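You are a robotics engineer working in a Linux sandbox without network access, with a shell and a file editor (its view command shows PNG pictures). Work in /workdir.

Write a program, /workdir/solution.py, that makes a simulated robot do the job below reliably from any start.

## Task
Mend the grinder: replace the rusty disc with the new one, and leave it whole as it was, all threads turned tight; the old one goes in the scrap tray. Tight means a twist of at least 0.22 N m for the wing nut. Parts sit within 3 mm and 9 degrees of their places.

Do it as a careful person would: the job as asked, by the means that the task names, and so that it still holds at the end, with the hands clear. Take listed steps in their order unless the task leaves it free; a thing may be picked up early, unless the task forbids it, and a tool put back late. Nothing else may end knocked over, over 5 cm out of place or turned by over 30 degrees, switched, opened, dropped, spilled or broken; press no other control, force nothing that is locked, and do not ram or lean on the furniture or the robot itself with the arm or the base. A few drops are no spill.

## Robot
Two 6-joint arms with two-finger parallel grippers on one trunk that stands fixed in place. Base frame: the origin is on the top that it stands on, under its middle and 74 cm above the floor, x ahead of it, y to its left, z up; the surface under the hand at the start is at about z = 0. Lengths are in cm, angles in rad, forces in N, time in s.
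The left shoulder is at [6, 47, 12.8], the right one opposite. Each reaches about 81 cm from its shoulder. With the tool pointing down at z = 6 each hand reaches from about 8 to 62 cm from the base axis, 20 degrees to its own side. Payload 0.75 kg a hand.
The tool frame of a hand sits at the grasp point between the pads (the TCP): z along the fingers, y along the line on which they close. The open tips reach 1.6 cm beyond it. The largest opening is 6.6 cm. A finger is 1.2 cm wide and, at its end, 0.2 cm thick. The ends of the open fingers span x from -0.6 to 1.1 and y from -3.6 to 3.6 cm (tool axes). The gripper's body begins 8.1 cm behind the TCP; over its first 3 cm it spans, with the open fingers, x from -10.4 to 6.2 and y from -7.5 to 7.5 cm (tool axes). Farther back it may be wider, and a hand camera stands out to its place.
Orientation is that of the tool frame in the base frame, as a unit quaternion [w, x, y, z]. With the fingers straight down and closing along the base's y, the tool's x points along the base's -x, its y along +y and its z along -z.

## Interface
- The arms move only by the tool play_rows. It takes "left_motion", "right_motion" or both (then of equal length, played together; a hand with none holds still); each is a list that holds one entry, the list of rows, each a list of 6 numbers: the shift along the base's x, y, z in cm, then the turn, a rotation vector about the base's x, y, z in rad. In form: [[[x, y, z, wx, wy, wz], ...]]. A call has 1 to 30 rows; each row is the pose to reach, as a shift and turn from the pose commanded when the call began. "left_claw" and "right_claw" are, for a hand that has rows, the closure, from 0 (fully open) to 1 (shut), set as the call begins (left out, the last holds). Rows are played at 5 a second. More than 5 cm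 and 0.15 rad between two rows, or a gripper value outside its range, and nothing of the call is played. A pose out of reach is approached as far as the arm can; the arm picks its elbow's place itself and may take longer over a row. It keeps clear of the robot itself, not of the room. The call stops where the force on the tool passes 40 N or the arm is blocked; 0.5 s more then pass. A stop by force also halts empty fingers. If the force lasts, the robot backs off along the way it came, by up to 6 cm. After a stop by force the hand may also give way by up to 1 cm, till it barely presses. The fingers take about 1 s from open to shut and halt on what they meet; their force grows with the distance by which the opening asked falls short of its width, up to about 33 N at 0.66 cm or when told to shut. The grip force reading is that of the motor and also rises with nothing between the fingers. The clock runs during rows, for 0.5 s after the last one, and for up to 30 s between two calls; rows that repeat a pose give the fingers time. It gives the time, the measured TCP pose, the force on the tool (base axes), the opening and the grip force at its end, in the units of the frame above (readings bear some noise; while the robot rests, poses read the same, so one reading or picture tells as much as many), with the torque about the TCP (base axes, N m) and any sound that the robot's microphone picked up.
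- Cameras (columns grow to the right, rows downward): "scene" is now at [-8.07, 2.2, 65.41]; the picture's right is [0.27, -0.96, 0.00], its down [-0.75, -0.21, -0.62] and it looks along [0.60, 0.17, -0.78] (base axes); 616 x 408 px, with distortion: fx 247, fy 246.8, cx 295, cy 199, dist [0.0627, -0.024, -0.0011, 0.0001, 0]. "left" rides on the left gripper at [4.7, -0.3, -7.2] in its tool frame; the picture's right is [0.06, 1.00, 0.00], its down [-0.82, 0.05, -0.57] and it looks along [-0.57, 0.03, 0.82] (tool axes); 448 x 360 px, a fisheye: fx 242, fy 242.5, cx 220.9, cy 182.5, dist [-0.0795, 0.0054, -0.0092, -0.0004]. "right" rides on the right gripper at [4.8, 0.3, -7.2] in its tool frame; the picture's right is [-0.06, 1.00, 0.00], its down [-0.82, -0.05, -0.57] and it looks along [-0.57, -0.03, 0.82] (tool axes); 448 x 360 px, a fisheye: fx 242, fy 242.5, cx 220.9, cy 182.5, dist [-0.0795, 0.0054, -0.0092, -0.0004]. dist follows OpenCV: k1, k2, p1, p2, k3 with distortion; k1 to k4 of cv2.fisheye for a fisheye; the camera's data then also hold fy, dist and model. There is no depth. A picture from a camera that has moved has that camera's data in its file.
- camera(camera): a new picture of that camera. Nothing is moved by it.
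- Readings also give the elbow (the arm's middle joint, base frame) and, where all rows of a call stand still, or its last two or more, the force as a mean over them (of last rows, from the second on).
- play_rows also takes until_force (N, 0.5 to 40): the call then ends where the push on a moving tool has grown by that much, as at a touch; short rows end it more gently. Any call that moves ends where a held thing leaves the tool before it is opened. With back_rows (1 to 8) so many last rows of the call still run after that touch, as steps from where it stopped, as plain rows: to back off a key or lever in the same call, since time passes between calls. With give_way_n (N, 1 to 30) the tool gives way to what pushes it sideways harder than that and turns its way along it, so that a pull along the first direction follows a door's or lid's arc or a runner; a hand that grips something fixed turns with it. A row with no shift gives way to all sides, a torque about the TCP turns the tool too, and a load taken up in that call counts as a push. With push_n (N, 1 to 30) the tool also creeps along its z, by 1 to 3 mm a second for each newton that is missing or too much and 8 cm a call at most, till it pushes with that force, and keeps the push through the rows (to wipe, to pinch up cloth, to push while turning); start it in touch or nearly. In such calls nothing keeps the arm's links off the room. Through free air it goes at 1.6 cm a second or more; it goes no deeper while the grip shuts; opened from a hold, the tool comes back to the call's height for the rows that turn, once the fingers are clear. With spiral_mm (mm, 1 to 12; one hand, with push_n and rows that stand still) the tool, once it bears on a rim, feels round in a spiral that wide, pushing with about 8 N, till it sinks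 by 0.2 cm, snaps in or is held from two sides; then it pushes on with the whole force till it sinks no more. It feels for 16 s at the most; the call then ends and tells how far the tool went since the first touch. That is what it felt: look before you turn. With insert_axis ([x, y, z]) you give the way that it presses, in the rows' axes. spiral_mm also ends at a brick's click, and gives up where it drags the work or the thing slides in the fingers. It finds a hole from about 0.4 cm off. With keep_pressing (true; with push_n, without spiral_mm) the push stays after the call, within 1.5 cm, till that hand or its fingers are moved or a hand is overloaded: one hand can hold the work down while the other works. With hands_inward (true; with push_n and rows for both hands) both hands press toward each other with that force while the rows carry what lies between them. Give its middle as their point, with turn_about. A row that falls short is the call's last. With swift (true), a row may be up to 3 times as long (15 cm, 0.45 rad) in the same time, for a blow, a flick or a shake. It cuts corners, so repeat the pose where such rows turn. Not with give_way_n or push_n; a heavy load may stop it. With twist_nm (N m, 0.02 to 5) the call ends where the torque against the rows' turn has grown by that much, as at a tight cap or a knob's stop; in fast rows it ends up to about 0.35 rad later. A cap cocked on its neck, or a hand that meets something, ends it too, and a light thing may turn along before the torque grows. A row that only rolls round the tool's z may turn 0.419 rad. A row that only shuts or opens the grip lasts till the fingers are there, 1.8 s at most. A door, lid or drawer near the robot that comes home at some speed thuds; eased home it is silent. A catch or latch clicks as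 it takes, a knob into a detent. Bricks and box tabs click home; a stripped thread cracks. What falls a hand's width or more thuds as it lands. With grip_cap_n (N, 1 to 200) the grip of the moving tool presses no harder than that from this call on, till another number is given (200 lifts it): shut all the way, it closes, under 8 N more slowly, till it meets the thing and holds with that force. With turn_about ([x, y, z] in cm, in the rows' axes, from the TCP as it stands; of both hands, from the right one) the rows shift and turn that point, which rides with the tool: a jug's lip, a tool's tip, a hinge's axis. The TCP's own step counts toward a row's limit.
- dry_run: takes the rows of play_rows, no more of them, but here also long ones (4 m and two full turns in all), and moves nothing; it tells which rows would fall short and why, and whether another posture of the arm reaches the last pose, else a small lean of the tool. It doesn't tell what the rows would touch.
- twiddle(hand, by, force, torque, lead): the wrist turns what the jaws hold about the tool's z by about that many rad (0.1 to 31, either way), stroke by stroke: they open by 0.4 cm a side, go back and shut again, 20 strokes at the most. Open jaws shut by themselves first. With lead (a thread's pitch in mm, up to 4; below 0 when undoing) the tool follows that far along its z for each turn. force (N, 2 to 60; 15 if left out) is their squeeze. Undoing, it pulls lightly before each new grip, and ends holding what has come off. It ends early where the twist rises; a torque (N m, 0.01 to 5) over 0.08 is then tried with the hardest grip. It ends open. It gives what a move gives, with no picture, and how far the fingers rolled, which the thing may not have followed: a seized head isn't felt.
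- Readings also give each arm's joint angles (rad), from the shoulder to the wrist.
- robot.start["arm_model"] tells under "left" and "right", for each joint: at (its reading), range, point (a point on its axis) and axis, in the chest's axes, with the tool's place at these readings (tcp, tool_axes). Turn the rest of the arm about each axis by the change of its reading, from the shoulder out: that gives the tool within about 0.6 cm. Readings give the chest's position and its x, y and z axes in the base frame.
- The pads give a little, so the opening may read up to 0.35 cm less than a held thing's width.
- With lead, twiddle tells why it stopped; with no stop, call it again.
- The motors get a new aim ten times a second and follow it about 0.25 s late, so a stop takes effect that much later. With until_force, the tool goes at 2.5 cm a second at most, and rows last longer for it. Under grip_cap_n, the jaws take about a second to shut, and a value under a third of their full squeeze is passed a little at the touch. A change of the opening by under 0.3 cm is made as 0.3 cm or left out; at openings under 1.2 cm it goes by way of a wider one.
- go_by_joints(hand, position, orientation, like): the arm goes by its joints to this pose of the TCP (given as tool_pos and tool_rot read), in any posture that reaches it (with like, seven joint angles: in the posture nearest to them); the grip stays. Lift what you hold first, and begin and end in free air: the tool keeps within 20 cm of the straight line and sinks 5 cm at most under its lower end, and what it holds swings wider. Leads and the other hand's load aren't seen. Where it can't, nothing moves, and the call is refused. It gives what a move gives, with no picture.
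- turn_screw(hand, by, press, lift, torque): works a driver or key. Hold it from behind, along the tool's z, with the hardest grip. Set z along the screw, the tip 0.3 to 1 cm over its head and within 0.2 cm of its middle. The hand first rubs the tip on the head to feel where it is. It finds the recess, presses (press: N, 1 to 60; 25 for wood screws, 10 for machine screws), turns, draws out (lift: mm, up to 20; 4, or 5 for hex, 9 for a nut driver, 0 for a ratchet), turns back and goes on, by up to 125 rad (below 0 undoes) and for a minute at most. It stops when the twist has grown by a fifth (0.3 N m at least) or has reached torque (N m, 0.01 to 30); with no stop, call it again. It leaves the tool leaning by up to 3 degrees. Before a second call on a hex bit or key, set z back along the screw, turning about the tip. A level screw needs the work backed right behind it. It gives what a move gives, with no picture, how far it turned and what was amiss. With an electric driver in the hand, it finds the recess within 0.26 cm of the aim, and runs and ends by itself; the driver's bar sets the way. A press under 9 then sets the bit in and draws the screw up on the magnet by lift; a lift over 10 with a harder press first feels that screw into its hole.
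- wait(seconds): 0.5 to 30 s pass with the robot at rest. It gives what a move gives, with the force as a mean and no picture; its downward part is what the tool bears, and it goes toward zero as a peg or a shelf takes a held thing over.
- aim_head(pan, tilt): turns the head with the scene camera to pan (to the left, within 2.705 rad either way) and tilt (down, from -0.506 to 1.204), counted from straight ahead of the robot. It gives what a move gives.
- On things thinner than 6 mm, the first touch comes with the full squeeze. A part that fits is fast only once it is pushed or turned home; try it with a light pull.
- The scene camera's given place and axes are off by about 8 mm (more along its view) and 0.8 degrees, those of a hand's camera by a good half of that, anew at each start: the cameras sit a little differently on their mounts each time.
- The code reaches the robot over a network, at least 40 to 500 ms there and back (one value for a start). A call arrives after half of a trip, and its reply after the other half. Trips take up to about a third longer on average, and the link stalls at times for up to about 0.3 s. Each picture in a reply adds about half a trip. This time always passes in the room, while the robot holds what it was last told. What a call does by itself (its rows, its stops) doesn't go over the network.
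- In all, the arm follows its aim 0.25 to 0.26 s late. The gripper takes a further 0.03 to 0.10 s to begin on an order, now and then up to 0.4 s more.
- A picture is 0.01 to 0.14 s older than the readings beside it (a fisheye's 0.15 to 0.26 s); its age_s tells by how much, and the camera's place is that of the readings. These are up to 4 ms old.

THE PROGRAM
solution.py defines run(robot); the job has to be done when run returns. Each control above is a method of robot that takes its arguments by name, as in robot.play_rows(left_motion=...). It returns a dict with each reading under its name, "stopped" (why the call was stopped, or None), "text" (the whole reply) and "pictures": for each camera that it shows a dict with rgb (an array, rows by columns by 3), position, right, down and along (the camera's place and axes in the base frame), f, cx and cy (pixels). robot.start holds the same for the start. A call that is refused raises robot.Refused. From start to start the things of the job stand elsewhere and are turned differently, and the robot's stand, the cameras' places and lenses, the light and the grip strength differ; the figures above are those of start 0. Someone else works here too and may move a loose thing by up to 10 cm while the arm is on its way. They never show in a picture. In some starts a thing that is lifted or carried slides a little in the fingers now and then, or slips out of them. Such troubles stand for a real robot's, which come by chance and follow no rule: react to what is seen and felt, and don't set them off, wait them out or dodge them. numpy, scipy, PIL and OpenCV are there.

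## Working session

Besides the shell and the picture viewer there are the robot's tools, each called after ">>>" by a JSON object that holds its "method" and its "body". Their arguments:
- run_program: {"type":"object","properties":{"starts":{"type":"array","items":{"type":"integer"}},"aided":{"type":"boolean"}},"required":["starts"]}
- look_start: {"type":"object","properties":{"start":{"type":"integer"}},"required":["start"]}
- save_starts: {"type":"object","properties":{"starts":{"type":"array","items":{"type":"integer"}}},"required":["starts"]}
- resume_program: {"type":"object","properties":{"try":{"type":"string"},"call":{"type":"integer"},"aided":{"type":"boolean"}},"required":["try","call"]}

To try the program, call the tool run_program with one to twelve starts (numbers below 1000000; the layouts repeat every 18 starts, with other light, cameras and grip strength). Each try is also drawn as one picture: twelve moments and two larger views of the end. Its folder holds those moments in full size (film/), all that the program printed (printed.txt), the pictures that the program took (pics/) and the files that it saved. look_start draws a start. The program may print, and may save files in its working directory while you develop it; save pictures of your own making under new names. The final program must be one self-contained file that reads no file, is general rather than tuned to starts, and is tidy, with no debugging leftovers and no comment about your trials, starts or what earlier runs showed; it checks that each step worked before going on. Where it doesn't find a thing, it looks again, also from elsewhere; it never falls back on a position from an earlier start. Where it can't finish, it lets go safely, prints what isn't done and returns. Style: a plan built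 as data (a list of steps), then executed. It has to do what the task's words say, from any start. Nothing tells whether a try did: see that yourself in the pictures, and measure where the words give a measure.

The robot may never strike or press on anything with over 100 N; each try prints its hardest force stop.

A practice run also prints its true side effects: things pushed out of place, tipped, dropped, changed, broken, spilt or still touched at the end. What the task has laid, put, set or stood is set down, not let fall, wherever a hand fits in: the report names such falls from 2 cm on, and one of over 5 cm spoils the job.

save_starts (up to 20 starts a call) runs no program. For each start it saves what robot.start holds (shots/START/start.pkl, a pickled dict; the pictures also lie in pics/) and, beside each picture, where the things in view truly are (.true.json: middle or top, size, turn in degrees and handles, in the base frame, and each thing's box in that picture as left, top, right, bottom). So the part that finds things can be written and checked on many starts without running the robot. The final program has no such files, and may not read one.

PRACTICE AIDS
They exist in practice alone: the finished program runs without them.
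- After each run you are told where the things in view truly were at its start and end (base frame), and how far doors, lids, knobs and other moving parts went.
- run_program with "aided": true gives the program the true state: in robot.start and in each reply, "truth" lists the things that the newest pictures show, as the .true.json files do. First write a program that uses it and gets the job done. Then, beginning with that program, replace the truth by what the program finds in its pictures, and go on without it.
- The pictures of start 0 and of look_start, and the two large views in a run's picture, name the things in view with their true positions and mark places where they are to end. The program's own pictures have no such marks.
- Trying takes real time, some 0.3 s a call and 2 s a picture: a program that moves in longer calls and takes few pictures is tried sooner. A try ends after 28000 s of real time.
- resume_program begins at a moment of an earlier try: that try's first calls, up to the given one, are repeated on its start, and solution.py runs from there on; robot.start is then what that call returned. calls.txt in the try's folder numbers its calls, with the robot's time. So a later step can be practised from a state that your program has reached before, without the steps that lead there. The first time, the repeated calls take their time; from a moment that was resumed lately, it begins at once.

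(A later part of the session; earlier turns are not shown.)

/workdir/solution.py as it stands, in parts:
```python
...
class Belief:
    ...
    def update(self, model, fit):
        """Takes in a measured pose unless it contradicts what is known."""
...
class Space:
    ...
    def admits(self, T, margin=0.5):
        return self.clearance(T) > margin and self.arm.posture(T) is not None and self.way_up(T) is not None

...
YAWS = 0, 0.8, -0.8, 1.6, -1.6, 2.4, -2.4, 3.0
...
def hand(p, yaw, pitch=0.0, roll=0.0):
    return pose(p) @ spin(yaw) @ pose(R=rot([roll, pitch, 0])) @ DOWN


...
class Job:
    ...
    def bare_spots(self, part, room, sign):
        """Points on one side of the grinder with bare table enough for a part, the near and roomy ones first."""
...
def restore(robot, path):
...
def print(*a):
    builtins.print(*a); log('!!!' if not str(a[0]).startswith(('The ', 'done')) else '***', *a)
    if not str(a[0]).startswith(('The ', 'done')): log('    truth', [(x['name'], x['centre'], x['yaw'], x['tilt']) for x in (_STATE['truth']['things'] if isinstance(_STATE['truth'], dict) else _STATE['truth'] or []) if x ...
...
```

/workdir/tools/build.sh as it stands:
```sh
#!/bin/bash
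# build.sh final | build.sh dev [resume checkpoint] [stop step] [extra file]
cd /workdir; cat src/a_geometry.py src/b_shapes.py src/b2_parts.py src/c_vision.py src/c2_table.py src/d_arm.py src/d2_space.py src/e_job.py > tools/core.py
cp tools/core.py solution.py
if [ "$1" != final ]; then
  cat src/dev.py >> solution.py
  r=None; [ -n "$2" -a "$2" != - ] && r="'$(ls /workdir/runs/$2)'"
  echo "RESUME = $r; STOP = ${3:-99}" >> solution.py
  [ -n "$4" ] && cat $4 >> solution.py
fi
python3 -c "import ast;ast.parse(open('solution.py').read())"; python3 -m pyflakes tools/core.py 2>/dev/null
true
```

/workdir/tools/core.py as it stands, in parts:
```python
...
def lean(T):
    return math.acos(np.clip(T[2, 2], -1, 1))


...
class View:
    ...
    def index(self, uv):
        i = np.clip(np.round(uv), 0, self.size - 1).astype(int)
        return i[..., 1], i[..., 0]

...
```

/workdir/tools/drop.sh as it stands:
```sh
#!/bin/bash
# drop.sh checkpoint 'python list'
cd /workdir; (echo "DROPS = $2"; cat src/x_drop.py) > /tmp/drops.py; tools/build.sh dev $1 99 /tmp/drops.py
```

>>> {"method": "run_program", "body": {"starts": [56], "aided": true}}

```text
start 56: the program ran to its end; ended at 441 s after 182 calls; force stops 0; side effects: none; picture: runs/042_start56/film.png
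truly, at the start (base frame, cm): new disc middle [28.3, -20.7, 1.9], turned 169.0 degrees; brass collar middle [22.8, 1.0, 14.7], turned -90.0 degrees; red yoke middle [22.8, 1.0, 16.8], turned -90.0 degrees; wing nut middle [22.8, 7.2, 17.3], turned -90.0 degrees; wing nut middle [22.8, -5.2, 17.3], turned -90.0 degrees; rusty disc middle [22.8, 1.0, 13.2], turned -90.0 degrees; mill scrap top [36.0, 30.2, 0.4], turned -55.0 degrees; masa grinder middle [20.0, 1.0, 8.6], turned -90.0 degrees; spares board middle [34.8, -21.2, 0.5], turned -104.0 degrees; scrap tray middle [36.0, 30.2, 1.1], turned -55.0 degrees; masa grinder leaflet middle [59.6, 41.3, 13.3], turned -90.0 degrees
truly, at the end (base frame, cm): new disc middle [28.3, -20.7, 1.9], turned 169.0 degrees; brass collar middle [22.8, 1.0, 14.7], turned -90.0 degrees; red yoke middle [22.8, 1.0, 16.8], turned -90.0 degrees; wing nut middle [26.9, 16.2, 1.0], turned -24.0 degrees; wing nut middle [16.3, -17.2, 1.0], turned -23.0 degrees; rusty disc middle [22.8, 1.0, 13.2], turned -90.0 degrees; mill scrap top [36.0, 30.2, 0.4], turned -55.0 degrees; masa grinder middle [20.0, 1.0, 8.6], turned -90.0 degrees; scrap tray middle [36.0, 30.2, 1.1], turned -55.0 degrees; spares board middle [34.8, -21.2, 0.5], turned -104.0 degrees; masa grinder leaflet middle [59.6, 41.3, 13.3], turned -90.0 degrees; pink t-shirt middle [58.6, -37.6, 3.3], its own corners (two of the hem, then the upper outer ends) [[49.3, -39.8, 0.6], [57.9, -41.7, 0.2], [66.4, -44.7, 0.2], [54.7, -28.3, 0.1]], the middle of its top edge [67.5, -34.1, 1.5], 22% lying open
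```

```bash
cd /workdir && ls runs/042_start56/*.pkl; grep -h ">>> DROP\|DROPPED" runs/040_start35/log.txt; tools/drop.sh 042_start56/cp_182.pkl '[("left nut",(28.8,19,5),-1.57,0,1.0),("left nut",(28.8,19,5),-1.2,-1.0,0),("left nut",(28,19,5),-1.2,1.0,0),("right nut",(18,-17,5),0,0,1.0),("left nut",(22,18,5),0,0,-1.0),("left nut",(28,18,14),0,0.5,0.5)]'
```

```text
runs/042_start56/cp_005.pkl
runs/042_start56/cp_012.pkl
runs/042_start56/cp_020.pkl
runs/042_start56/cp_101.pkl
runs/042_start56/cp_182.pkl
runs/042_start56/events.pkl
>>> DROP left nut (24, 16, 8) 0 0 -1.4
DROPPED [([23.1, 19.0, 6.8], -3.0, 80)]
>>> DROP right nut (13, -13, 8) 0 0 1.4
DROPPED [([12.2, -16.4, 6.6], 5.0, 80)]
>>> DROP left nut (16, 12, 14) 0.5 0.4 0
DROPPED [([10.6, 9.0, 1.0], -151.0, 180)]
>>> DROP brass collar (22.8, -3, 21) 0 0 0
DROPPED [([22.5, -3.0, 13.3], -179.0, 0)]
>>> DROP red yoke (22.8, 4, 22) 0.3 0 0
DROPPED [([22.5, 3.8, 14.3], 19.0, 0)]
```

>>> {"method": "resume_program", "body": {"try": "042_start56", "call": 182, "aided": true}}

```text
start 56: the program ran to its end; ended at 2205 s after 601 calls; force stops 0; side effects: none; picture: runs/043_start56/film.png
truly, at the start (base frame, cm): new disc middle [28.3, -20.7, 1.9], turned 169.0 degrees; brass collar middle [22.8, 1.0, 14.7], turned -90.0 degrees; red yoke middle [22.8, 1.0, 16.8], turned -90.0 degrees; wing nut middle [22.8, 7.2, 17.3], turned -90.0 degrees; wing nut middle [22.8, -5.2, 17.3], turned -90.0 degrees; rusty disc middle [22.8, 1.0, 13.2], turned -90.0 degrees; mill scrap top [36.0, 30.2, 0.4], turned -55.0 degrees; masa grinder middle [20.0, 1.0, 8.6], turned -90.0 degrees; spares board middle [34.8, -21.2, 0.5], turned -104.0 degrees; scrap tray middle [36.0, 30.2, 1.1], turned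 -55.0 degrees; masa grinder leaflet middle [59.6, 41.3, 13.3], turned -90.0 degrees
truly, at the end (base frame, cm): new disc middle [28.3, -20.7, 1.9], turned 169.0 degrees; brass collar middle [22.8, 1.0, 14.7], turned -90.0 degrees; red yoke middle [22.8, 1.0, 16.8], turned -90.0 degrees; wing nut middle [15.5, 17.4, 1.0], turned -1.0 degrees; wing nut middle [18.8, -18.2, 1.0], turned 179.0 degrees; rusty disc middle [22.8, 1.0, 13.2], turned -90.0 degrees; mill scrap top [36.0, 30.2, 0.4], turned -55.0 degrees; scrap tray middle [36.0, 30.2, 1.1], turned -55.0 degrees; spares board middle [34.8, -21.2, 0.5], turned -104.0 degrees; masa grinder middle [20.0, 1.0, 8.6], turned -90.0 degrees; masa grinder leaflet middle [59.6, 41.3, 13.3], turned -90.0 degrees; pink t-shirt middle [58.6, -37.6, 3.3], its own corners (two of the hem, then the upper outer ends) [[49.3, -39.8, 0.6], [57.9, -41.7, 0.2], [66.4, -44.7, 0.2], [54.7, -28.3, 0.1]], the middle of its top edge [67.5, -34.1, 1.5], 22% lying open
RESULT 252 left nut [([28.4, 19.3, 0.6], -112.0, 114)] -> True [([10.8, 15.3, 1.0], -1.0, 0)] 147
RESULT 301 left nut [([29.5, 17.0, 1.0], -69.0, 0)] -> True [([18.6, 17.2, 1.0], 0.0, 0)] 71
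setup left nut the left hand cannot reach [28. 19. 23.]
fetch_part right nut: the right nut does not lie as it was put
fetch_part right nut: the right nut does not lie as it was put
fetch_part right nut: the right arm was stopped: stopped in row 9 (right hand): the held thing left the tool; the commanded pose is now the measured one
fetch_part right nut: the right nut does not lie as it was put
fetch_part right nut: the right nut does not lie as it was put
fetch_part right nut: the right nut does not lie as it was put
RESULT 528 right nut [([21.0, 36.2, 25.0], -1.0, 1), ([18.7, -11.3, 0.7], 17.0, 90)] -> True [([21.0, 36.2, 25.0], -2.0, 1), ([18.8, -18.2, 1.0], 179.0, 0)] 603
fetch_part left nut: the left nut does not lie as it was put
RESULT 631 left nut [([22.0, 13.5, 0.7], 15.0, 90)] -> True [([15.6, 17.3, 1.0], -9.0, 0)] 278
fetch_part left nut: the left arm was stopped: stopped in row 13 (left hand): the held thing left the tool; the commanded pose is now the measured one
fetch_part left nut: the left nut is no longer where it was
fetch_part left nut: the left nut did not come up: stopped in row 3 (left hand): the held thing left the tool; the commanded pose is now the measured one
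lay_aside left nut: the left arm was stopped: stopped in row 8 (left hand): the held thing left the tool; the commanded pose is now the measured one
RESULT 783 left nut [([21.4, 18.6, 0.7], 171.0, 90)] -> True [([15.5, 17.4, 1.0], -1.0, 0)] 247
```

```bash
cd /workdir && awk '/>>> DROP right nut/,/^RESULT/' runs/043_start56/log.txt | grep -v "^#[0-9]* camera\|> travel\|fit joined\|best(" | grep -v "^#" | cut -c1-230 | head -150
```

```text
>>> DROP right nut (18, -17, 5) 0 0 1.0
> pick_up right nut
> find right nut 
> examine right nut  
   fit NUT score 0.77 n 224 strain 0.5 step [0.00 -0.00 -0.04 0.82 -0.13 0.03] sd [0.02 0.04 0.11 0.71 0.60 0.41] [16.31 -17.33 -0.04] lean 0.8 hd 68
> choose_grip  right nut 
   fit NUT score 0.73 n 281 strain 0.5 step [-0.02 0.03 0.02 -0.14 0.69 0.22] sd [0.01 0.03 0.06 0.54 0.44 0.27] [16.29 -17.34 -0.02] lean 0.7 hd 68
   fit NUT score 0.70 n 322 strain 0.3 step [0.02 0.03 -0.01 -0.06 0.07 0.13] sd [0.01 0.03 0.05 0.44 0.36 0.21] [16.28 -17.31 -0.04] lean 0.5 hd 68
> take  right nut  
< take None [([21.0, 36.2, 25.0], -1.0, 1), ([16.3, -17.2, 3.1], -22.0, 0)] [([20.0, 1.0, 8.6], -90.0, 0)]
> recover 
DROPPED [([21.0, 36.2, 25.0], -1.0, 1), ([18.7, -11.3, 0.7], 17.0, 90)]
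> pick_up right nut
> find right nut 
> examine right nut  
   fit NUT score 0.24 n 240 strain 1.3 step [-0.37 0.12 -0.17 0.09 0.59 -5.77] sd [0.05 0.02 0.13 0.90 0.87 0.88] [19.40 -13.08 -0.17] lean 0.6 hd -158
   fit NUT score 0.44 n 144 strain 0.2 step [-0.01 -0.04 -0.12 -0.08 -0.21 1.38] sd [0.03 0.11 0.27 0.78 0.88 1.01] [19.52 -11.45 -0.12] lean 0.2 hd 132
   fit NUT score 0.29 n 216 strain 16.7 step [-0.02 2.43 -0.41 1.04 -0.24 -0.08] sd [0.14 0.04 0.04 1.05 0.96 1.04] [17.05 -10.77 0.72] lean 89.8 hd 0
   fit NUT score 0.56 n 194 strain 2.8 step [0.31 -0.00 -0.02 -0.21 -1.47 0.90] sd [0.13 0.06 0.02 0.73 0.88 0.99] [19.06 -12.25 0.39] lean 88.5 hd 105
   fit NUT score 0.26 n 155 strain 3.6 step [0.26 -0.91 -0.27 -9.54 -0.12 -4.30] sd [0.15 0.03 0.02 1.05 1.08 1.28] [19.50 -11.73 0.89] lean 65.5 hd -162
   fit NUT score 0.47 n 184 strain 3.6 step [0.62 -0.02 0.27 -0.36 -1.01 -0.51] sd [0.12 0.06 0.07 0.82 0.94 0.91] [19.08 -12.17 0.34] lean 66.4 hd 100
   fit NUT score 0.29 n 172 strain 6.4 step [-0.40 1.31 -0.22 -0.56 -0.18 6.07] sd [0.06 0.06 0.19 0.88 0.80 0.92] [19.04 -12.01 2.24] lean 0.6 hd -14
   fit NUT score 0.45 n 129 strain 0.8 step [0.03 0.11 -0.33 -0.05 0.22 -0.89] sd [0.02 0.10 0.21 0.99 0.86 1.16] [19.17 -11.23 2.35] lean 0.2 hd -54
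   fit NUT score 0.80 n 203 strain 4.2 step [0.03 0.32 -0.02 -0.63 0.30 1.71] sd [0.10 0.02 0.01 0.64 1.00 1.36] [18.75 -12.35 0.41] lean 89.6 hd 105
> choose_grip  right nut 
   fit NUT score 0.66 n 270 strain 10.7 step [0.19 -0.06 -0.12 -3.06 1.49 1.00] sd [0.06 0.01 0.01 0.42 0.82 1.20] [19.12 -12.35 0.37] lean 89.3 hd 108
   fit NUT score 0.58 n 324 strain 9.3 step [0.01 0.03 -0.01 -1.49 0.67 1.90] sd [0.04 0.01 0.01 0.33 0.69 1.05] [19.07 -12.27 0.46] lean 89.7 hd 109
> take  right nut  
< take None [([21.0, 36.2, 25.0], -1.0, 1), ([18.6, -11.4, 1.5], 17.0, 90)] [([20.0, 1.0, 8.6], -90.0, 0)]
> free_spot  right nut
< free_spot [10.00 -17.00 0.00] lean 0.0 hd -0 [([21.0, 36.2, 25.0], -1.0, 1), ([18.6, -11.4, 1.5], 17.0, 90)] [([20.0, 1.0, 8.6], -90.0, 0)]
> set_down right nut 
   fit NUT score 0.67 n 359 strain 7.6 step [-0.20 -0.05 0.04 -1.00 0.19 9.39] sd [0.04 0.01 0.01 0.34 0.63 1.27] [10.76 -17.86 2.64] lean 70.2 hd 141
> let_go right nut
< let_go  [([21.0, 36.2, 25.0], -1.0, 1), ([9.3, -17.3, 0.6], 45.0, 114)] [([20.0, 1.0, 8.6], -90.0, 0)]
   fit NUT score 0.29 n 280 strain 3.5 step [0.86 0.28 0.23 -0.26 -0.53 -6.96] sd [0.03 0.02 0.10 0.86 0.66 0.58] [9.69 -17.58 0.23] lean 0.6 hd 135
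!!! fetch_part right nut: the right nut does not lie as it was put
    truth [('wing nut', [21.0, 36.2, 25.0], -1.0, 1), ('wing nut', [9.3, -17.3, 0.6], 45.0, 114)]
> recover 
> pick_up right nut
> find right nut 
> examine right nut  
   fit NUT score 0.34 n 225 strain 0.3 step [-0.00 0.00 -0.15 0.36 0.10 0.07] sd [0.02 0.05 0.17 0.84 0.70 0.56] [9.91 -17.62 -0.15] lean 0.4 hd -99
   fit NUT score 0.34 n 224 strain 0.2 step [0.00 0.00 -0.14 -0.28 -0.15 -0.09] sd [0.02 0.05 0.17 0.83 0.70 0.55] [9.90 -17.61 -0.14] lean 0.3 hd 81
   fit NUT score 0.65 n 234 strain 1.6 step [0.44 0.01 -0.01 0.27 0.31 -0.67] sd [0.09 0.02 0.02 0.56 0.91 1.05] [10.26 -17.96 0.26] lean 89.7 hd 137
   fit NUT score 0.65 n 233 strain 1.7 step [0.44 0.01 0.00 -0.02 0.36 -0.66] sd [0.09 0.02 0.02 0.56 0.91 1.05] [10.26 -17.96 0.26] lean 89.6 hd 137
   fit NUT score 0.80 n 214 strain 2.0 step [0.25 0.01 0.09 0.28 -1.25 -0.71] sd [0.10 0.02 0.02 0.56 0.82 1.04] [10.20 -17.93 0.76] lean 66.7 hd 137
   fit NUT score 0.80 n 212 strain 2.1 step [0.25 0.01 0.09 0.25 -1.26 -0.73] sd [0.10 0.02 0.02 0.55 0.82 1.04] [10.20 -17.93 0.76] lean 66.7 hd 137
   fit NUT score 0.36 n 170 strain 3.2 step [-0.01 -0.01 0.72 -0.08 0.09 -0.43] sd [0.01 0.05 0.18 0.95 0.70 0.63] [9.60 -17.54 1.30] lean 0.1 hd -101
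   fit NUT score 0.35 n 169 strain 3.1 step [0.00 -0.01 0.70 0.10 -0.18 -0.36] sd [0.02 0.05 0.17 0.95 0.70 0.63] [9.60 -17.54 1.32] lean 0.2 hd 79
   fit NUT score 0.69 n 213 strain 0.4 step [0.02 -0.05 0.03 -0.55 -0.24 -0.11] sd [0.09 0.03 0.04 0.60 0.94 1.09] [10.21 -17.88 0.78] lean 66.3 hd 137
> choose_grip  right nut 
   fit NUT score 0.66 n 309 strain 1.7 step [-0.24 -0.01 -0.05 0.27 0.41 -0.51] sd [0.04 0.01 0.02 0.42 0.77 1.00] [10.16 -17.86 1.05] lean 65.7 hd 137
   fit NUT score 0.64 n 339 strain 0.7 step [-0.08 -0.01 0.04 -0.09 0.32 -0.24] sd [0.03 0.01 0.02 0.38 0.61 0.80] [10.15 -17.79 1.01] lean 65.6 hd 137
> take  right nut  
< take None [([21.0, 36.2, 25.0], -1.0, 1), ([9.3, -17.5, 1.4], 45.0, 114)] [([20.0, 1.0, 8.6], -90.0, 0)]
> free_spot  right nut
< free_spot [35.00 -33.00 0.00] lean 0.0 hd -0 [([21.0, 36.2, 25.0], -1.0, 1), ([9.3, -17.5, 1.4], 45.0, 114)] [([20.0, 1.0, 8.6], -90.0, 0)]
> set_down right nut 
   fit NUT score 0.60 n 348 strain 0.7 step [-0.06 -0.03 0.01 0.17 -0.91 0.73] sd [0.03 0.01 0.02 0.49 0.59 0.90] [34.81 -33.53 2.55] lean 47.1 hd 43
> let_go right nut
< let_go  [([21.0, 36.2, 25.0], -1.0, 1), ([36.4, -32.3, 0.6], -53.0, 114)] [([20.0, 1.0, 8.6], -90.0, 0)]
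   fit NUT score 0.35 n 271 strain 9.0 step [1.48 -0.18 0.29 0.28 0.62 12.05] sd [0.03 0.02 0.08 0.81 0.70 0.64] [36.01 -32.59 0.29] lean 0.7 hd 55
!!! fetch_part right nut: the right nut does not lie as it was put
    truth [('wing nut', [21.0, 36.2, 25.0], -1.0, 1), ('wing nut', [36.4, -32.3, 0.6], -53.0, 114)]
> recover 
> pick_up right nut
> find right nut 
> examine right nut  
   fit NUT score 0.31 n 242 strain 1.3 step [-0.00 -0.00 0.39 0.64 0.00 -0.67] sd [0.05 0.03 0.12 0.93 0.77 0.82] [35.89 -32.60 0.39] lean 0.6 hd -158
   fit NUT score 0.31 n 242 strain 1.1 step [-0.03 0.00 0.35 -0.64 0.11 -0.70] sd [0.05 0.03 0.12 0.93 0.77 0.83] [35.91 -32.60 0.35] lean 0.7 hd 22
   fit NUT score 0.42 n 210 strain 1.5 step [0.40 -0.01 0.00 -0.10 -0.67 0.49] sd [0.11 0.03 0.04 0.87 0.93 1.00] [35.63 -33.09 0.30] lean 89.3 hd 40
   fit NUT score 0.42 n 211 strain 1.3 step [0.39 0.01 -0.00 0.48 -0.60 0.42] sd [0.11 0.03 0.04 0.89 0.94 1.00] [35.63 -33.09 0.31] lean 89.4 hd 40
   fit NUT score 0.62 n 203 strain 0.1 step [0.07 -0.01 0.04 -0.06 0.19 0.33] sd [0.08 0.03 0.08 0.67 0.74 0.74] [35.68 -32.97 0.94] lean 65.2 hd 38
   fit NUT score 0.62 n 203 strain 0.2 step [0.07 -0.01 0.04 -0.03 0.20 0.36] sd [0.08 0.03 0.08 0.67 0.74 0.74] [35.68 -32.97 0.94] lean 65.2 hd 38
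   fit NUT score 0.31 n 177 strain 3.2 step [-0.57 -0.66 0.34 0.31 0.26 -4.49] sd [0.07 0.05 0.16 0.86 0.78 1.09] [36.68 -32.99 1.68] lean 0.4 hd 36
   fit NUT score 0.31 n 174 strain 1.4 step [-0.02 -0.02 0.46 -0.34 0.22 -0.10] sd [0.05 0.06 0.19 0.95 0.78 0.83] [35.86 -32.71 1.56] lean 0.4 hd -120
   fit NUT score 0.58 n 196 strain 0.4 step [0.07 -0.01 0.12 0.35 -0.13 -0.19] sd [0.08 0.02 0.07 0.70 0.81 0.87] [35.75 -32.93 0.83] lean 65.4 hd 38
> choose_grip  right nut 
   fit NUT score 0.58 n 249 strain 1.2 step [-0.05 0.04 -0.02 0.18 -0.98 0.53] sd [0.06 0.01 0.02 0.50 0.73 1.02] [35.71 -32.92 0.94] lean 66.3 hd 37
   fit NUT score 0.63 n 286 strain 1.0 step [-0.06 -0.03 -0.00 0.28 -0.42 -0.14] sd [0.04 0.01 0.01 0.39 0.57 0.87] [35.75 -32.95 0.97] lean 66.0 hd 37
> take  right nut  
< take None [([21.0, 36.2, 25.0], -1.0, 1), ([36.2, -32.1, 1.1], -51.0, 113)] [([20.0, 1.0, 8.6], -90.0, 0)]
> free_spot  right nut
< free_spot [14.00 -18.00 0.00] lean 0.0 hd -0 [([21.0, 36.2, 25.0], -1.0, 1), ([36.2, -32.1, 1.1], -51.0, 113)] [([20.0, 1.0, 8.6], -90.0, 0)]
> set_down right nut 
!!! fetch_part right nut: the right arm was stopped: stopped in row 9 (right hand): the held thing left the tool; the commanded pose is now the measured one
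    truth [('wing nut', [21.0, 36.2, 25.0], -1.0, 1), ('wing nut', [10.8, -17.9, 0.6], -95.0, 114)]
> recover 
> pick_up right nut
> find right nut 
> examine right nut  
   fit NUT score 0.33 n 238 strain 1.0 step [0.00 0.01 -0.27 -0.26 0.77 -0.38] sd [0.03 0.02 0.14 0.89 0.80 0.69] [11.54 -17.73 -0.27] lean 0.8 hd 170
   fit NUT score 0.34 n 235 strain 0.4 step [-0.01 -0.01 -0.06 -0.53 0.40 1.00] sd [0.02 0.03 0.14 0.90 0.77 0.64] [11.13 -17.87 -0.06] lean 0.7 hd 135
   fit NUT score 0.71 n 226 strain 1.1 step [0.41 -0.00 0.00 0.00 -0.33 0.05] sd [0.09 0.02 0.02 0.55 0.98 1.08] [11.99 -17.89 0.29] lean 89.7 hd 176
   fit NUT score 0.72 n 226 strain 1.1 step [0.41 -0.00 -0.00 -0.10 -0.30 0.03] sd [0.09 0.02 0.02 0.55 0.98 1.08] [12.00 -17.89 0.29] lean 89.7 hd 176
   fit NUT score 0.83 n 208 strain 1.9 step [0.18 -0.00 0.06 -0.10 -1.51 0.05] sd [0.09 0.02 0.02 0.63 0.81 1.06] [11.92 -17.89 0.83] lean 66.9 hd 176
   fit NUT score 0.83 n 208 strain 1.9 step [0.18 -0.00 0.05 -0.11 -1.48 0.06] sd [0.09 0.02 0.02 0.63 0.81 1.06] [11.92 -17.89 0.83] lean 66.9 hd 176
   fit NUT score 0.35 n 179 strain 3.2 step [-0.09 0.04 0.70 -0.03 0.05 2.88] sd [0.03 0.02 0.16 0.89 0.77 0.73] [11.30 -18.05 1.32] lean 0.1 hd 148
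   fit NUT score 0.36 n 177 strain 2.4 step [0.13 -0.24 0.14 0.75 0.18 10.86] sd [0.03 0.02 0.16 0.87 0.73 0.64] [11.08 -18.06 1.88] lean 0.8 hd -37
   fit NUT score 0.80 n 217 strain 1.6 step [0.01 -0.10 -0.01 0.21 -0.26 -1.41] sd [0.09 0.02 0.02 0.56 0.96 1.27] [11.94 -17.79 0.86] lean 66.4 hd 176
> choose_grip  right nut 
   fit NUT score 0.67 n 316 strain 1.1 step [-0.15 -0.07 -0.01 -0.20 0.77 -0.49] sd [0.04 0.01 0.02 0.46 0.72 0.92] [11.85 -17.77 1.04] lean 65.5 hd 176
   fit NUT score 0.64 n 360 strain 1.0 step [-0.03 -0.04 -0.02 0.27 0.67 0.35] sd [0.03 0.01 0.02 0.43 0.56 0.70] [11.87 -17.79 1.00] lean 65.3 hd 175
> take  right nut  
< take None [([21.0, 36.2, 25.0], -1.0, 1), ([10.8, -18.1, 1.4], -95.0, 114)] [([20.0, 1.0, 8.6], -90.0, 0)]
> free_spot  right nut
< free_spot [35.00 -33.00 0.00] lean 0.0 hd -0 [([21.0, 36.2, 25.0], -1.0, 1), ([10.8, -18.1, 1.5], -95.0, 114)] [([20.0, 1.0, 8.6], -90.0, 0)]
> set_down right nut 
   fit NUT score 0.62 n 354 strain 0.5 step [-0.07 0.00 -0.01 -0.35 -0.72 0.18] sd [0.03 0.01 0.02 0.50 0.53 0.70] [34.59 -32.84 2.45] lean 38.9 hd -8
> let_go right nut
< let_go  [([21.0, 36.2, 25.0], -1.0, 1), ([36.3, -33.1, 0.6], 89.0, 114)] [([20.0, 1.0, 8.6], -90.0, 0)]
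   fit NUT score 0.33 n 265 strain 7.2 step [1.35 0.05 0.07 -0.10 1.18 -8.65] sd [0.03 0.02 0.10 0.86 0.74 0.69] [35.94 -33.10 0.07] lean 1.2 hd -17
!!! fetch_part right nut: the right nut does not lie as it was put
    truth [('wing nut', [21.0, 36.2, 25.0], -1.0, 1), ('wing nut', [36.3, -33.1, 0.6], 89.0, 114)]
> recover 
> pick_up right nut
> find right nut 
> examine right nut  
   fit NUT score 0.34 n 235 strain 2.0 step [-0.02 -0.01 -0.53 0.07 0.48 0.89] sd [0.05 0.03 0.12 0.88 0.80 0.89] [36.12 -33.13 -0.53] lean 0.5 hd 162
   fit NUT score 0.38 n 200 strain 0.8 step [-0.24 -0.11 0.15 -4.28 0.46 -0.12] sd [0.13 0.03 0.05 1.02 0.99 1.06] [35.18 -32.78 0.94] lean 89.5 hd -12
   fit NUT score 0.60 n 190 strain 0.2 step [0.12 -0.00 0.09 -0.00 0.14 -0.24] sd [0.08 0.02 0.09 0.75 0.74 0.74] [35.42 -33.15 0.87] lean 65.3 hd 1
   fit NUT score 0.36 n 178 strain 1.6 step [-0.03 0.00 0.47 0.36 0.28 0.20] sd [0.05 0.05 0.17 0.91 0.77 0.82] [35.64 -33.14 1.55] lean 0.5 hd 36
   fit NUT score 0.59 n 215 strain 0.6 step [-0.03 -0.03 -0.04 0.82 -0.20 0.23] sd [0.08 0.03 0.06 0.65 0.78 0.85] [35.39 -33.18 0.94] lean 65.5 hd -0
> choose_grip  right nut 
   fit NUT score 0.69 n 335 strain 0.5 step [0.02 0.01 -0.09 0.15 0.35 -0.43] sd [0.04 0.01 0.02 0.41 0.65 0.78] [35.31 -33.14 0.92] lean 65.0 hd 0
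   fit NUT score 0.71 n 358 strain 0.2 step [0.01 -0.01 0.01 0.06 0.21 0.19] sd [0.03 0.01 0.02 0.38 0.52 0.62] [35.37 -33.15 0.92] lean 65.1 hd -0
> take  right nut  
< take None [([21.0, 36.2, 25.0], -1.0, 1), ([36.2, -33.2, 1.4], 90.0, 114)] [([20.0, 1.0, 8.6], -90.0, 0)]
> free_spot  right nut
< free_spot [14.00 -18.00 0.00] lean 0.0 hd -0 [([21.0, 36.2, 25.0], -1.0, 1), ([36.2, -33.2, 1.4], 90.0, 114)] [([20.0, 1.0, 8.6], -90.0, 0)]
> set_down right nut 
   fit NUT score 0.74 n 352 strain 0.6 step [-0.04 -0.00 -0.01 -0.41 -1.17 0.30] sd [0.02 0.01 0.02 0.48 0.51 0.67] [14.40 -18.33 2.43] lean 39.2 hd 134
> let_go right nut
< let_go  [([21.0, 36.2, 25.0], -1.0, 1), ([13.0, -17.3, 0.7], -145.0, 90)] [([20.0, 1.0, 8.6], -90.0, 0)]
   fit NUT score 0.27 n 262 strain 3.1 step [0.90 -0.24 -0.29 -0.02 0.41 1.69] sd [0.03 0.02 0.10 0.85 0.76 0.66] [13.84 -17.35 -0.29] lean 0.4 hd 136
!!! fetch_part right nut: the right nut does not lie as it was put
    truth [('wing nut', [21.0, 36.2, 25.0], -1.0, 1), ('wing nut', [13.0, -17.3, 0.7], -145.0, 90)]
> recover 
> pick_up right nut
> find right nut 
> examine right nut  
   fit NUT score 0.34 n 225 strain 0.8 step [-0.09 -0.45 -0.11 -0.09 0.40 1.05] sd [0.02 0.05 0.16 0.92 0.71 0.56] [13.34 -17.58 -0.11] lean 0.4 hd -113
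   fit NUT score 0.35 n 220 strain 1.2 step [-0.01 -0.03 -0.38 0.04 0.59 -0.30] sd [0.02 0.04 0.17 0.88 0.68 0.50] [12.13 -17.55 -0.38] lean 0.6 hd -82
   fit NUT score 0.73 n 236 strain 1.6 step [0.09 0.02 0.00 0.00 0.25 -1.41] sd [0.09 0.02 0.01 0.56 0.89 1.03] [13.68 -18.05 0.61] lean 89.7 hd 124
   fit NUT score 0.73 n 237 strain 1.6 step [0.09 0.02 0.00 0.01 0.31 -1.39] sd [0.09 0.02 0.01 0.56 0.89 1.03] [13.68 -18.05 0.61] lean 89.7 hd 124
   fit NUT score 0.61 n 226 strain 1.8 step [-0.18 0.02 -0.09 0.31 -0.80 -1.14] sd [0.09 0.02 0.02 0.61 0.87 0.99] [13.63 -17.94 1.22] lean 66.2 hd 126
   fit NUT score 0.61 n 225 strain 1.7 step [-0.18 0.02 -0.10 0.37 -0.75 -1.07] sd [0.09 0.02 0.02 0.61 0.88 0.99] [13.64 -17.94 1.23] lean 66.2 hd 126
   fit NUT score 0.32 n 171 strain 3.1 step [0.09 -0.44 0.49 0.06 0.24 -8.43] sd [0.03 0.05 0.20 1.03 0.72 0.75] [13.12 -17.55 1.53] lean 0.2 hd -121
   fit NUT score 0.33 n 177 strain 0.5 step [-0.01 -0.08 0.26 0.28 0.06 -0.04] sd [0.01 0.04 0.20 0.93 0.70 0.52] [11.93 -17.59 1.76] lean 0.3 hd -82
```

```bash
cd /workdir && awk '/>>> DROP right nut/,0' runs/043_start56/log.txt | grep -A1 "^> take\|^> let_go\|>>> DROP\|^!!!" | grep -v "^--" | sed -e 's/play . n[0-9]* \[[^]]*\]//' -e "s/{[^}]*}//" | cut -c1-150 | grep -v "^> recover\|^> pick_up"
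```

```text
>>> DROP right nut (18, -17, 5) 0 0 1.0
> take  right nut  
#324 t820   -> [16.30 -17.33 1.78] lean 0.5 hd -22 F [0.11 -0.04 0.01] Tz -0.01 op 1.28 gf 33.0  
> take  right nut  
#356 t927   -> [18.88 -11.44 1.69] lean 17.4 hd -74 F [0.11 2.03 3.19] Tz -0.02 op 3.38 gf 32.7  
> let_go right nut
#364 t950   -> [10.20 -17.76 1.69] lean 37.3 hd -46 F [0.21 0.79 -3.71] Tz -0.06 op 3.35 gf 32.8  
!!! fetch_part right nut: the right nut does not lie as it was put
    truth [('wing nut', [21.0, 36.2, 25.0], -1.0, 1), ('wing nut', [9.3, -17.3, 0.6], 45.0, 114)]
> take  right nut  
#380 t1003   -> [9.14 -16.79 1.90] lean 28.8 hd -43 F [-0.38 0.71 0.27] Tz -0.06 op 3.44 gf 32.6  
> let_go right nut
#388 t1038   -> [34.74 -33.64 2.14] lean 37.1 hd -137 F [-0.40 -0.40 -1.51] Tz -0.01 op 3.44 gf 32.7  
!!! fetch_part right nut: the right nut does not lie as it was put
    truth [('wing nut', [21.0, 36.2, 25.0], -1.0, 1), ('wing nut', [36.4, -32.3, 0.6], -53.0, 114)]
> take  right nut  
#410 t1107   -> [37.20 -31.45 1.40] lean 37.2 hd 38 F [-1.10 0.31 5.45] Tz 0.03 op 3.44 gf 32.6  
!!! fetch_part right nut: the right arm was stopped: stopped in row 9 (right hand): the held thing left the tool; the commanded pose is now the measur
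    truth [('wing nut', [21.0, 36.2, 25.0], -1.0, 1), ('wing nut', [10.8, -17.9, 0.6], -95.0, 114)]
> take  right nut  
#431 t1181   -> [10.28 -17.71 1.86] lean 37.5 hd -4 F [-0.95 0.27 3.50] Tz -0.08 op 3.44 gf 33.0  
> let_go right nut
#440 t1219   -> [33.99 -32.93 2.22] lean 36.8 hd 172 F [0.60 0.25 -3.16] Tz 0.08 op 3.44 gf 32.8  
!!! fetch_part right nut: the right nut does not lie as it was put
    truth [('wing nut', [21.0, 36.2, 25.0], -1.0, 1), ('wing nut', [36.3, -33.1, 0.6], 89.0, 114)]
> take  right nut  
#457 t1267   -> [37.00 -33.15 1.79] lean 37.2 hd -180 F [1.80 0.80 0.24] Tz 0.03 op 3.44 gf 33.5  
> let_go right nut
#466 t1296   -> [14.50 -18.53 2.17] lean 37.3 hd -46 F [0.88 0.78 -2.44] Tz 0.03 op 3.44 gf 32.9  
!!! fetch_part right nut: the right nut does not lie as it was put
    truth [('wing nut', [21.0, 36.2, 25.0], -1.0, 1), ('wing nut', [13.0, -17.3, 0.7], -145.0, 90)]
> take  right nut  
#489 t1362   -> [12.91 -16.90 1.82] lean 16.8 hd -54 F [-1.46 0.78 4.99] Tz -0.02 op 3.4 gf 33.0  
> let_go right nut
#497 t1383   -> [35.55 -33.56 3.05] lean 36.9 hd -46 F [1.53 -0.03 -2.14] Tz 0.01 op 0.0 gf 25.7  
!!! fetch_part right nut: the right nut does not lie as it was put
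    truth [('wing nut', [21.0, 36.2, 25.0], -1.0, 1), ('wing nut', [34.5, -32.3, 1.0], 130.0, 0)]
> take  right nut  
#513 t1418   -> [34.54 -32.36 1.89] lean 0.6 hd -50 F [-0.27 0.15 0.03] Tz 0.02 op 1.28 gf 33.4  
> let_go right nut
#521 t1437   -> [18.96 -18.10 2.03] lean 1.1 hd -0 F [-0.28 -0.72 -2.51] Tz -0.03 op 1.28 gf 33.0  
>>> DROP left nut (22, 18, 5) 0 0 -1.0
> travel  
> take  left nut  
#559 t1556   -> [22.47 13.73 1.66] lean 18.4 hd 105 F [-0.10 0.44 3.19] Tz 0.0 op 3.39 gf 32.5  
> let_go left nut
#567 t1581   -> [12.36 18.06 1.85] lean 37.7 hd -0 F [0.11 -1.01 -2.94] Tz 0.03 op 3.38 gf 32.9  
!!! fetch_part left nut: the left nut does not lie as it was put
    truth [('wing nut', [11.2, 17.8, 0.6], -90.0, 114), ('wing nut', [18.8, -18.2, 1.0], 179.0, 0)]
> take  left nut  
#592 t1653   -> [10.84 17.90 1.81] lean 46.2 hd -1 F [-3.91 5.67 15.20] Tz 0.15 op 3.44 gf 32.9  
> let_go left nut
#602 t1681   -> [21.11 17.85 2.44] lean 37.0 hd 92 F [0.39 -0.77 -2.26] Tz 0.02 op 3.44 gf 32.6  
> take  left nut  
#616 t1713   -> [21.14 17.44 2.11] lean 0.9 hd -1 F [0.41 -0.86 -0.22] Tz 0.01 op 1.28 gf 32.7  
> let_go left nut
#624 t1734   -> [16.03 17.29 2.07] lean 0.9 hd 0 F [0.53 -0.19 -3.01] Tz -0.03 op 1.27 gf 33.4  
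>>> DROP left nut (28, 18, 14) 0 0.5 0.5
> take  left nut  
#643 t1781   -> [22.56 13.72 2.35] lean 17.4 hd 108 F [-0.24 0.01 -0.12] Tz -0.01 op 3.44 gf 33.4  
!!! fetch_part left nut: the left arm was stopped: stopped in row 13 (left hand): the held thing left the tool; the commanded pose is now the measured
    truth [('wing nut', [20.3, 17.5, 0.7], 86.0, 97), ('wing nut', [18.8, -18.2, 1.0], 179.0, 0)]
> take  left nut  
#666 t1865   -> [21.68 17.51 1.95] lean 45.9 hd 177 F [-0.48 0.84 1.24] Tz -0.02 op 3.44 gf 33.2  
> let_go left nut
#675 t1892   -> [17.15 16.90 2.11] lean 36.3 hd 0 F [1.39 -1.56 -2.66] Tz -0.01 op 3.44 gf 33.0  
> take  left nut  
#691 t1931   -> [16.62 16.82 1.96] lean 0.9 hd -89 F [0.22 -0.54 0.05] Tz 0.02 op 1.28 gf 33.2  
!!! fetch_part left nut: the left nut is no longer where it was
    truth [('wing nut', [21.4, 18.6, 0.7], 171.0, 90), ('wing nut', [18.8, -18.2, 1.0], 179.0, 0)]
> take  left nut  
#731 t2084   -> [22.18 19.58 1.95] lean 45.7 hd -98 F [0.87 2.59 6.25] Tz 0.17 op 3.33 gf 33.3  
!!! fetch_part left nut: the left nut did not come up: stopped in row 3 (left hand): the held thing left the tool; the commanded pose is now the measu
    truth [('wing nut', [25.7, 17.1, 1.0], -10.0, 0), ('wing nut', [18.8, -18.2, 1.0], 179.0, 0)]
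> take  left nut  
#750 t2132   -> [26.16 17.07 1.98] lean 0.4 hd -10 F [0.35 -1.14 -0.23] Tz -0.01 op 1.28 gf 33.5  
!!! lay_aside left nut: the left arm was stopped: stopped in row 8 (left hand): the held thing left the tool; the commanded pose is now the measured o
    truth [('wing nut', [20.7, 17.0, 1.0], 1.0, 0), ('wing nut', [18.8, -18.2, 1.0], 179.0, 0)]
> take  left nut  
#768 t2170   -> [21.19 17.02 2.02] lean 1.0 hd 2 F [0.57 -1.18 -0.43] Tz 0.01 op 1.28 gf 32.8  
> let_go left nut
#776 t2190   -> [15.92 17.40 2.03] lean 1.1 hd 0 F [0.12 -0.15 -2.86] Tz 0.0 op 1.28 gf 32.7  
```

```bash
cd /workdir && tools/build.sh dev - 99 && cat > /tmp/lean.py <<'E'
import sys,glob,os,time,types
os.chdir('/tmp')
src=open('/workdir/solution.py').read()
m=types.ModuleType('solution'); sys.modules['solution']=m; exec(src,m.__dict__)
globals().update({k:v for k,v in m.__dict__.items() if not k.startswith('__') and k!='print'})
for d in ['/workdir/runs/042_start56']+sorted(glob.glob('/workdir/runs/037_*')):
    cps=sorted(glob.glob(d+'/cp_*.pkl'))
    job,k=restore(None,cps[4])
    out=[]
    for side in ('left','right'):
        arm=job.arms[side]; part=job.parts[side+' nut']; keep,part.place=part.place,None
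        space=job.space(arm,part.opening); t=time.time()
        pts=job.bare_spots(part,job.room,arm.sign)
        res=[]
        for a,b in ((0.72,-0.87),(0.72,-0.72)):
            found=None
            for yaw in YAWS:
                for p in pts:
                    if all(space.admits(hand((*p,2.4),*s),1) for s in [(yaw,a),(yaw,b),(0,0),(0.5,0),(-0.5,0)]):
                        found=(yaw,tuple(map(int,p))); break
                if found: break
            res.append(found)
        part.place=keep
        out.append((side,len(pts),res,round(time.time()-t,1)))
    print(d[-7:],k,out)
E
python3 /tmp/lean.py
```

```text
start56 4 [('left', 532, [(0, (28, 17)), (0, (28, 17))], 1.4), ('right', 592, [(0, (11, -14)), (0, (10, -14))], 0.7)]
start37 4 [('left', 436, [(0, (11, 15)), (0, (11, 15))], 0.3), ('right', 385, [(0, (36, -15)), (0, (31, -14))], 2.0)]
start38 4 [('left', 540, [(0, (17, 17)), (0, (17, 17))], 1.0), ('right', 576, [(0, (10, -15)), (0, (10, -15))], 0.4)]
start39 4 [('left', 359, [(0, (21, 17)), (0, (23, 17))], 0.8), ('right', 443, [(0, (16, -16)), (0, (26, -15))], 1.3)]
start40 4 [('left', 305, [None, None], 23.2), ('right', 562, [(0, (15, -16)), (0, (29, -15))], 1.0)]
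start41 4 [('left', 393, [(0, (18, 17)), (0, (26, 17))], 0.6), ('right', 501, [(0, (12, -15)), (0, (32, -14))], 2.7)]
start42 4 [('left', 258, [None, (0, (36, 14))], 17.8), ('right', 437, [(0.8, (36, -29)), (0, (36, -12))], 20.1)]
start43 4 [('left', 251, [None, None], 24.0), ('right', 441, [(-0.8, (13, -23)), (-0.8, (13, -20))], 35.9)]
start44 4 [('left', 301, [None, (-2.4, (10, 21))], 24.4), ('right', 484, [(0, (15, -16)), (0, (29, -15))], 0.7)]
start45 4 [('left', 374, [(0, (19, 17)), (0, (27, 17))], 0.5), ('right', 530, [(0, (9, -16)), (0, (9, -16))], 1.3)]
start46 4 [('left', 277, [(0, (9, 16)), (0, (9, 16))], 0.7), ('right', 498, [(0, (9, -16)), (0, (9, -16))], 0.4)]
start47 4 [('left', 266, [None, None], 23.1), ('right', 418, [(0, (20, -17)), (0, (29, -15))], 0.5)]
start48 4 [('left', 315, [(0, (23, 18)), (0, (25, 17))], 0.6), ('right', 579, [(0, (12, -15)), (0, (25, -16))], 1.3)]
```

```bash
cd /workdir && python3 - <<'E'
s=open('/tmp/lean.py').read()
i=s.index("for d in [")
s=s[:i]+'''
for d in [f'/workdir/runs/037_start{n}' for n in (40,42,43,44,47)]:
    cps=sorted(glob.glob(d+'/cp_*.pkl'))
    job,k=restore(None,cps[4])
    for side in ('left','right'):
        out=[]
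        arm=job.arms[side]; part=job.parts[side+' nut']; keep,part.place=part.place,None
        space=job.space(arm,part.opening); t=time.time()
        for sign,st,z,mg in ((-arm.sign,lambda y:[(y,.72),(y,-.87),(0,0)],2.4,1),(arm.sign,lambda y:[(y,.72),(y,-.87),(y,0)],2.4,0.8),(arm.sign,lambda y:[(y,.65),(y,-.87),(y,0)],2.4,1),(arm.sign,lambda y:[(y,.65),(y,-.8),(y,0)],2.4,1)):
            pts=job.bare_spots(part,job.room,sign)
            found=None
            for yaw in YAWS:
                for p in pts:
                    if all(space.admits(hand((*p,z),*s),mg) for s in st(yaw)):
                        found=(yaw,tuple(map(int,p))); break
                if found: break
            out.append(found)
        part.place=keep
        print(d[-7:],side,out,round(time.time()-t,1),flush=True)
'''
open('/tmp/lean2.py','w').write(s)
E
python3 /tmp/lean2.py
```

```text
start40 left [None, None, None, None] 50.6
start40 right [None, (0, (15, -16)), (0, (16, -16)), (0, (16, -16))] 4.1
start42 left [None, None, None, None] 54.2
start42 right [None, (0.8, (36, -29)), (0.8, (36, -29)), (0.8, (36, -29))] 49.7
start43 left [None, None, None, None] 47.5
start43 right [None, (-0.8, (13, -22)), (0, (26, -29)), (0, (26, -29))] 23.6
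start44 left [None, None, None, None] 54.6
start44 right [None, (0, (15, -16)), (0, (18, -17)), (0, (18, -17))] 5.3
start47 left [None, None, None, None] 41.3
start47 right [None, (0, (20, -17)), (0, (20, -17)), (0, (20, -17))] 3.2
```

```bash
cd /workdir && grep "^#\(58[4-9]\|59[0-4]\|72[6-9]\|73[0-2]\|66[2-7]\) t" runs/043_start56/log.txt | sed -e "s/{[^}]*}//" | cut -c1-190
```

```text
#584 t1638 play l n7 [0.02 0.01 -1.20 0.00 0.00 -0.00]  -> [10.75 17.94 1.82] lean 46.0 hd -0 F [-0.10 -0.30 5.00] Tz 0.12 op 5.29 gf 0.4  
#585 t1640 play l n5 [0.01 -0.03 -0.06 -0.00 0.00 -0.01]  -> [10.74 17.92 1.82] lean 46.0 hd -0 F [-2.30 1.90 5.60] Tz 0.12 op 5.32 gf 1.4  
#586 t1642 play l n5 [0.03 -0.00 -0.05 -0.00 0.00 -0.00]  -> [10.72 17.92 1.82] lean 45.9 hd -1 F [-4.00 0.90 8.70] Tz 0.21 op 5.33 gf 1.7  
#587 t1644 play l n5 [0.02 -0.02 -0.05 0.00 -0.00 0.01]  -> [10.72 17.92 1.82] lean 45.9 hd -1 F [-1.60 5.80 9.20] Tz -0.13 op 5.32 gf 1.7  
#588 t1646 play l n5 [-0.01 -0.04 -0.04 -0.00 -0.00 0.00]  -> [10.72 17.92 1.82] lean 45.9 hd -1 F [0.10 6.80 7.70] Tz -0.13 op 5.32 gf 1.5  
#589 t1648 play l n5 [0.01 -0.02 -0.08 -0.00 -0.00 0.00]  -> [10.73 17.91 1.82] lean 45.9 hd -1 F [-1.30 6.70 11.40] Tz -0.15 op 5.32 gf 1.5  
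#590 t1650 play l n5 [0.01 0.00 -0.04 -0.00 -0.00 0.00]  -> [10.73 17.91 1.82] lean 46.0 hd -1 F [-2.70 7.20 12.20] Tz -0.19 op 5.32 gf 1.2  
#591 t1652 play l n5 [0.01 0.01 -0.05 -0.00 0.00 -0.00]  -> [10.70 17.88 1.81] lean 46.0 hd -1 F [-6.20 5.00 15.30] Tz 0.3 op 5.38 gf 3.5  
#592 t1653 play l n1 [0.00 0.00 0.00 0.00 0.00 0.00]  -> [10.84 17.90 1.81] lean 46.2 hd -1 F [-3.91 5.67 15.20] Tz 0.15 op 3.44 gf 32.9  
#593 t1656 play l n7 [0.07 0.04 1.05 -0.00 -0.01 -0.01]  -> [10.90 17.79 2.32] lean 46.1 hd -0 F [-1.30 -1.50 -0.20] Tz 0.04 op 3.44 gf 32.6  
#663 t1860 play l n8 [0.02 0.00 -1.73 -0.00 0.00 0.00]  -> [21.66 17.57 3.17] lean 45.8 hd 177 F [-0.30 0.50 0.60] Tz -0.02 op 5.3 gf 0.0  
#665 t1864 play l n7 [-0.00 -0.03 -1.24 -0.00 0.00 0.00]  -> [21.67 17.49 1.95] lean 45.9 hd 177 F [-1.90 2.20 0.80] Tz 0.07 op 5.3 gf 0.3  
#666 t1865 play l n1 [0.00 0.00 0.00 0.00 0.00 0.00]  -> [21.68 17.51 1.95] lean 45.9 hd 177 F [-0.48 0.84 1.24] Tz -0.02 op 3.44 gf 33.2  
#667 t1868 play l n7 [-0.01 0.03 1.04 0.00 0.00 0.00]  -> [21.62 17.60 2.71] lean 46.3 hd 177 F [1.40 -0.50 -1.90] Tz -0.01 op 3.44 gf 33.1  
#726 t2073 play l n7 [-0.14 -0.13 0.06 0.03 -0.08 -0.16]  -> [21.91 19.53 2.01] lean 45.9 hd -98 F [0.70 1.00 0.30] Tz -0.02 op 5.27 gf 0.0  
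#727 t2075 play l n5 [0.03 -0.03 -0.09 0.00 0.00 -0.00]  -> [21.96 19.51 1.97] lean 46.1 hd -98 F [-1.80 3.20 6.20] Tz 0.0 op 5.25 gf 0.0  
#728 t2078 play l n7 [0.06 0.08 -0.07 -0.02 0.07 0.13]  -> [22.04 19.27 2.11] lean 48.1 hd -92 F [0.90 -1.80 4.90] Tz -0.18 op 5.27 gf 0.0  
#729 t2080 play l n7 [-0.11 -0.03 0.04 0.02 -0.06 -0.13]  -> [22.05 19.54 1.97] lean 46.1 hd -98 F [0.80 1.30 4.20] Tz -0.01 op 5.26 gf 0.0  
#730 t2082 play l n5 [-0.04 -0.05 -0.03 0.00 0.00 -0.00]  -> [22.05 19.54 1.98] lean 45.8 hd -98 F [-0.20 2.00 6.10] Tz 0.02 op 5.25 gf 0.1  
#731 t2084 play l n1 [0.00 0.00 0.00 0.00 0.00 0.00]  -> [22.18 19.58 1.95] lean 45.7 hd -98 F [0.87 2.59 6.25] Tz 0.17 op 3.33 gf 33.3  
#732 t2086 play l n7 [0.39 0.08 1.09 0.00 -0.01 0.01]  -> [22.19 19.71 2.42] lean 45.6 hd -98 F [0.30 0.10 1.80] Tz -0.09 op 0.0 gf 23.3 stopped in row 3 (left hand): the held thing left the
```

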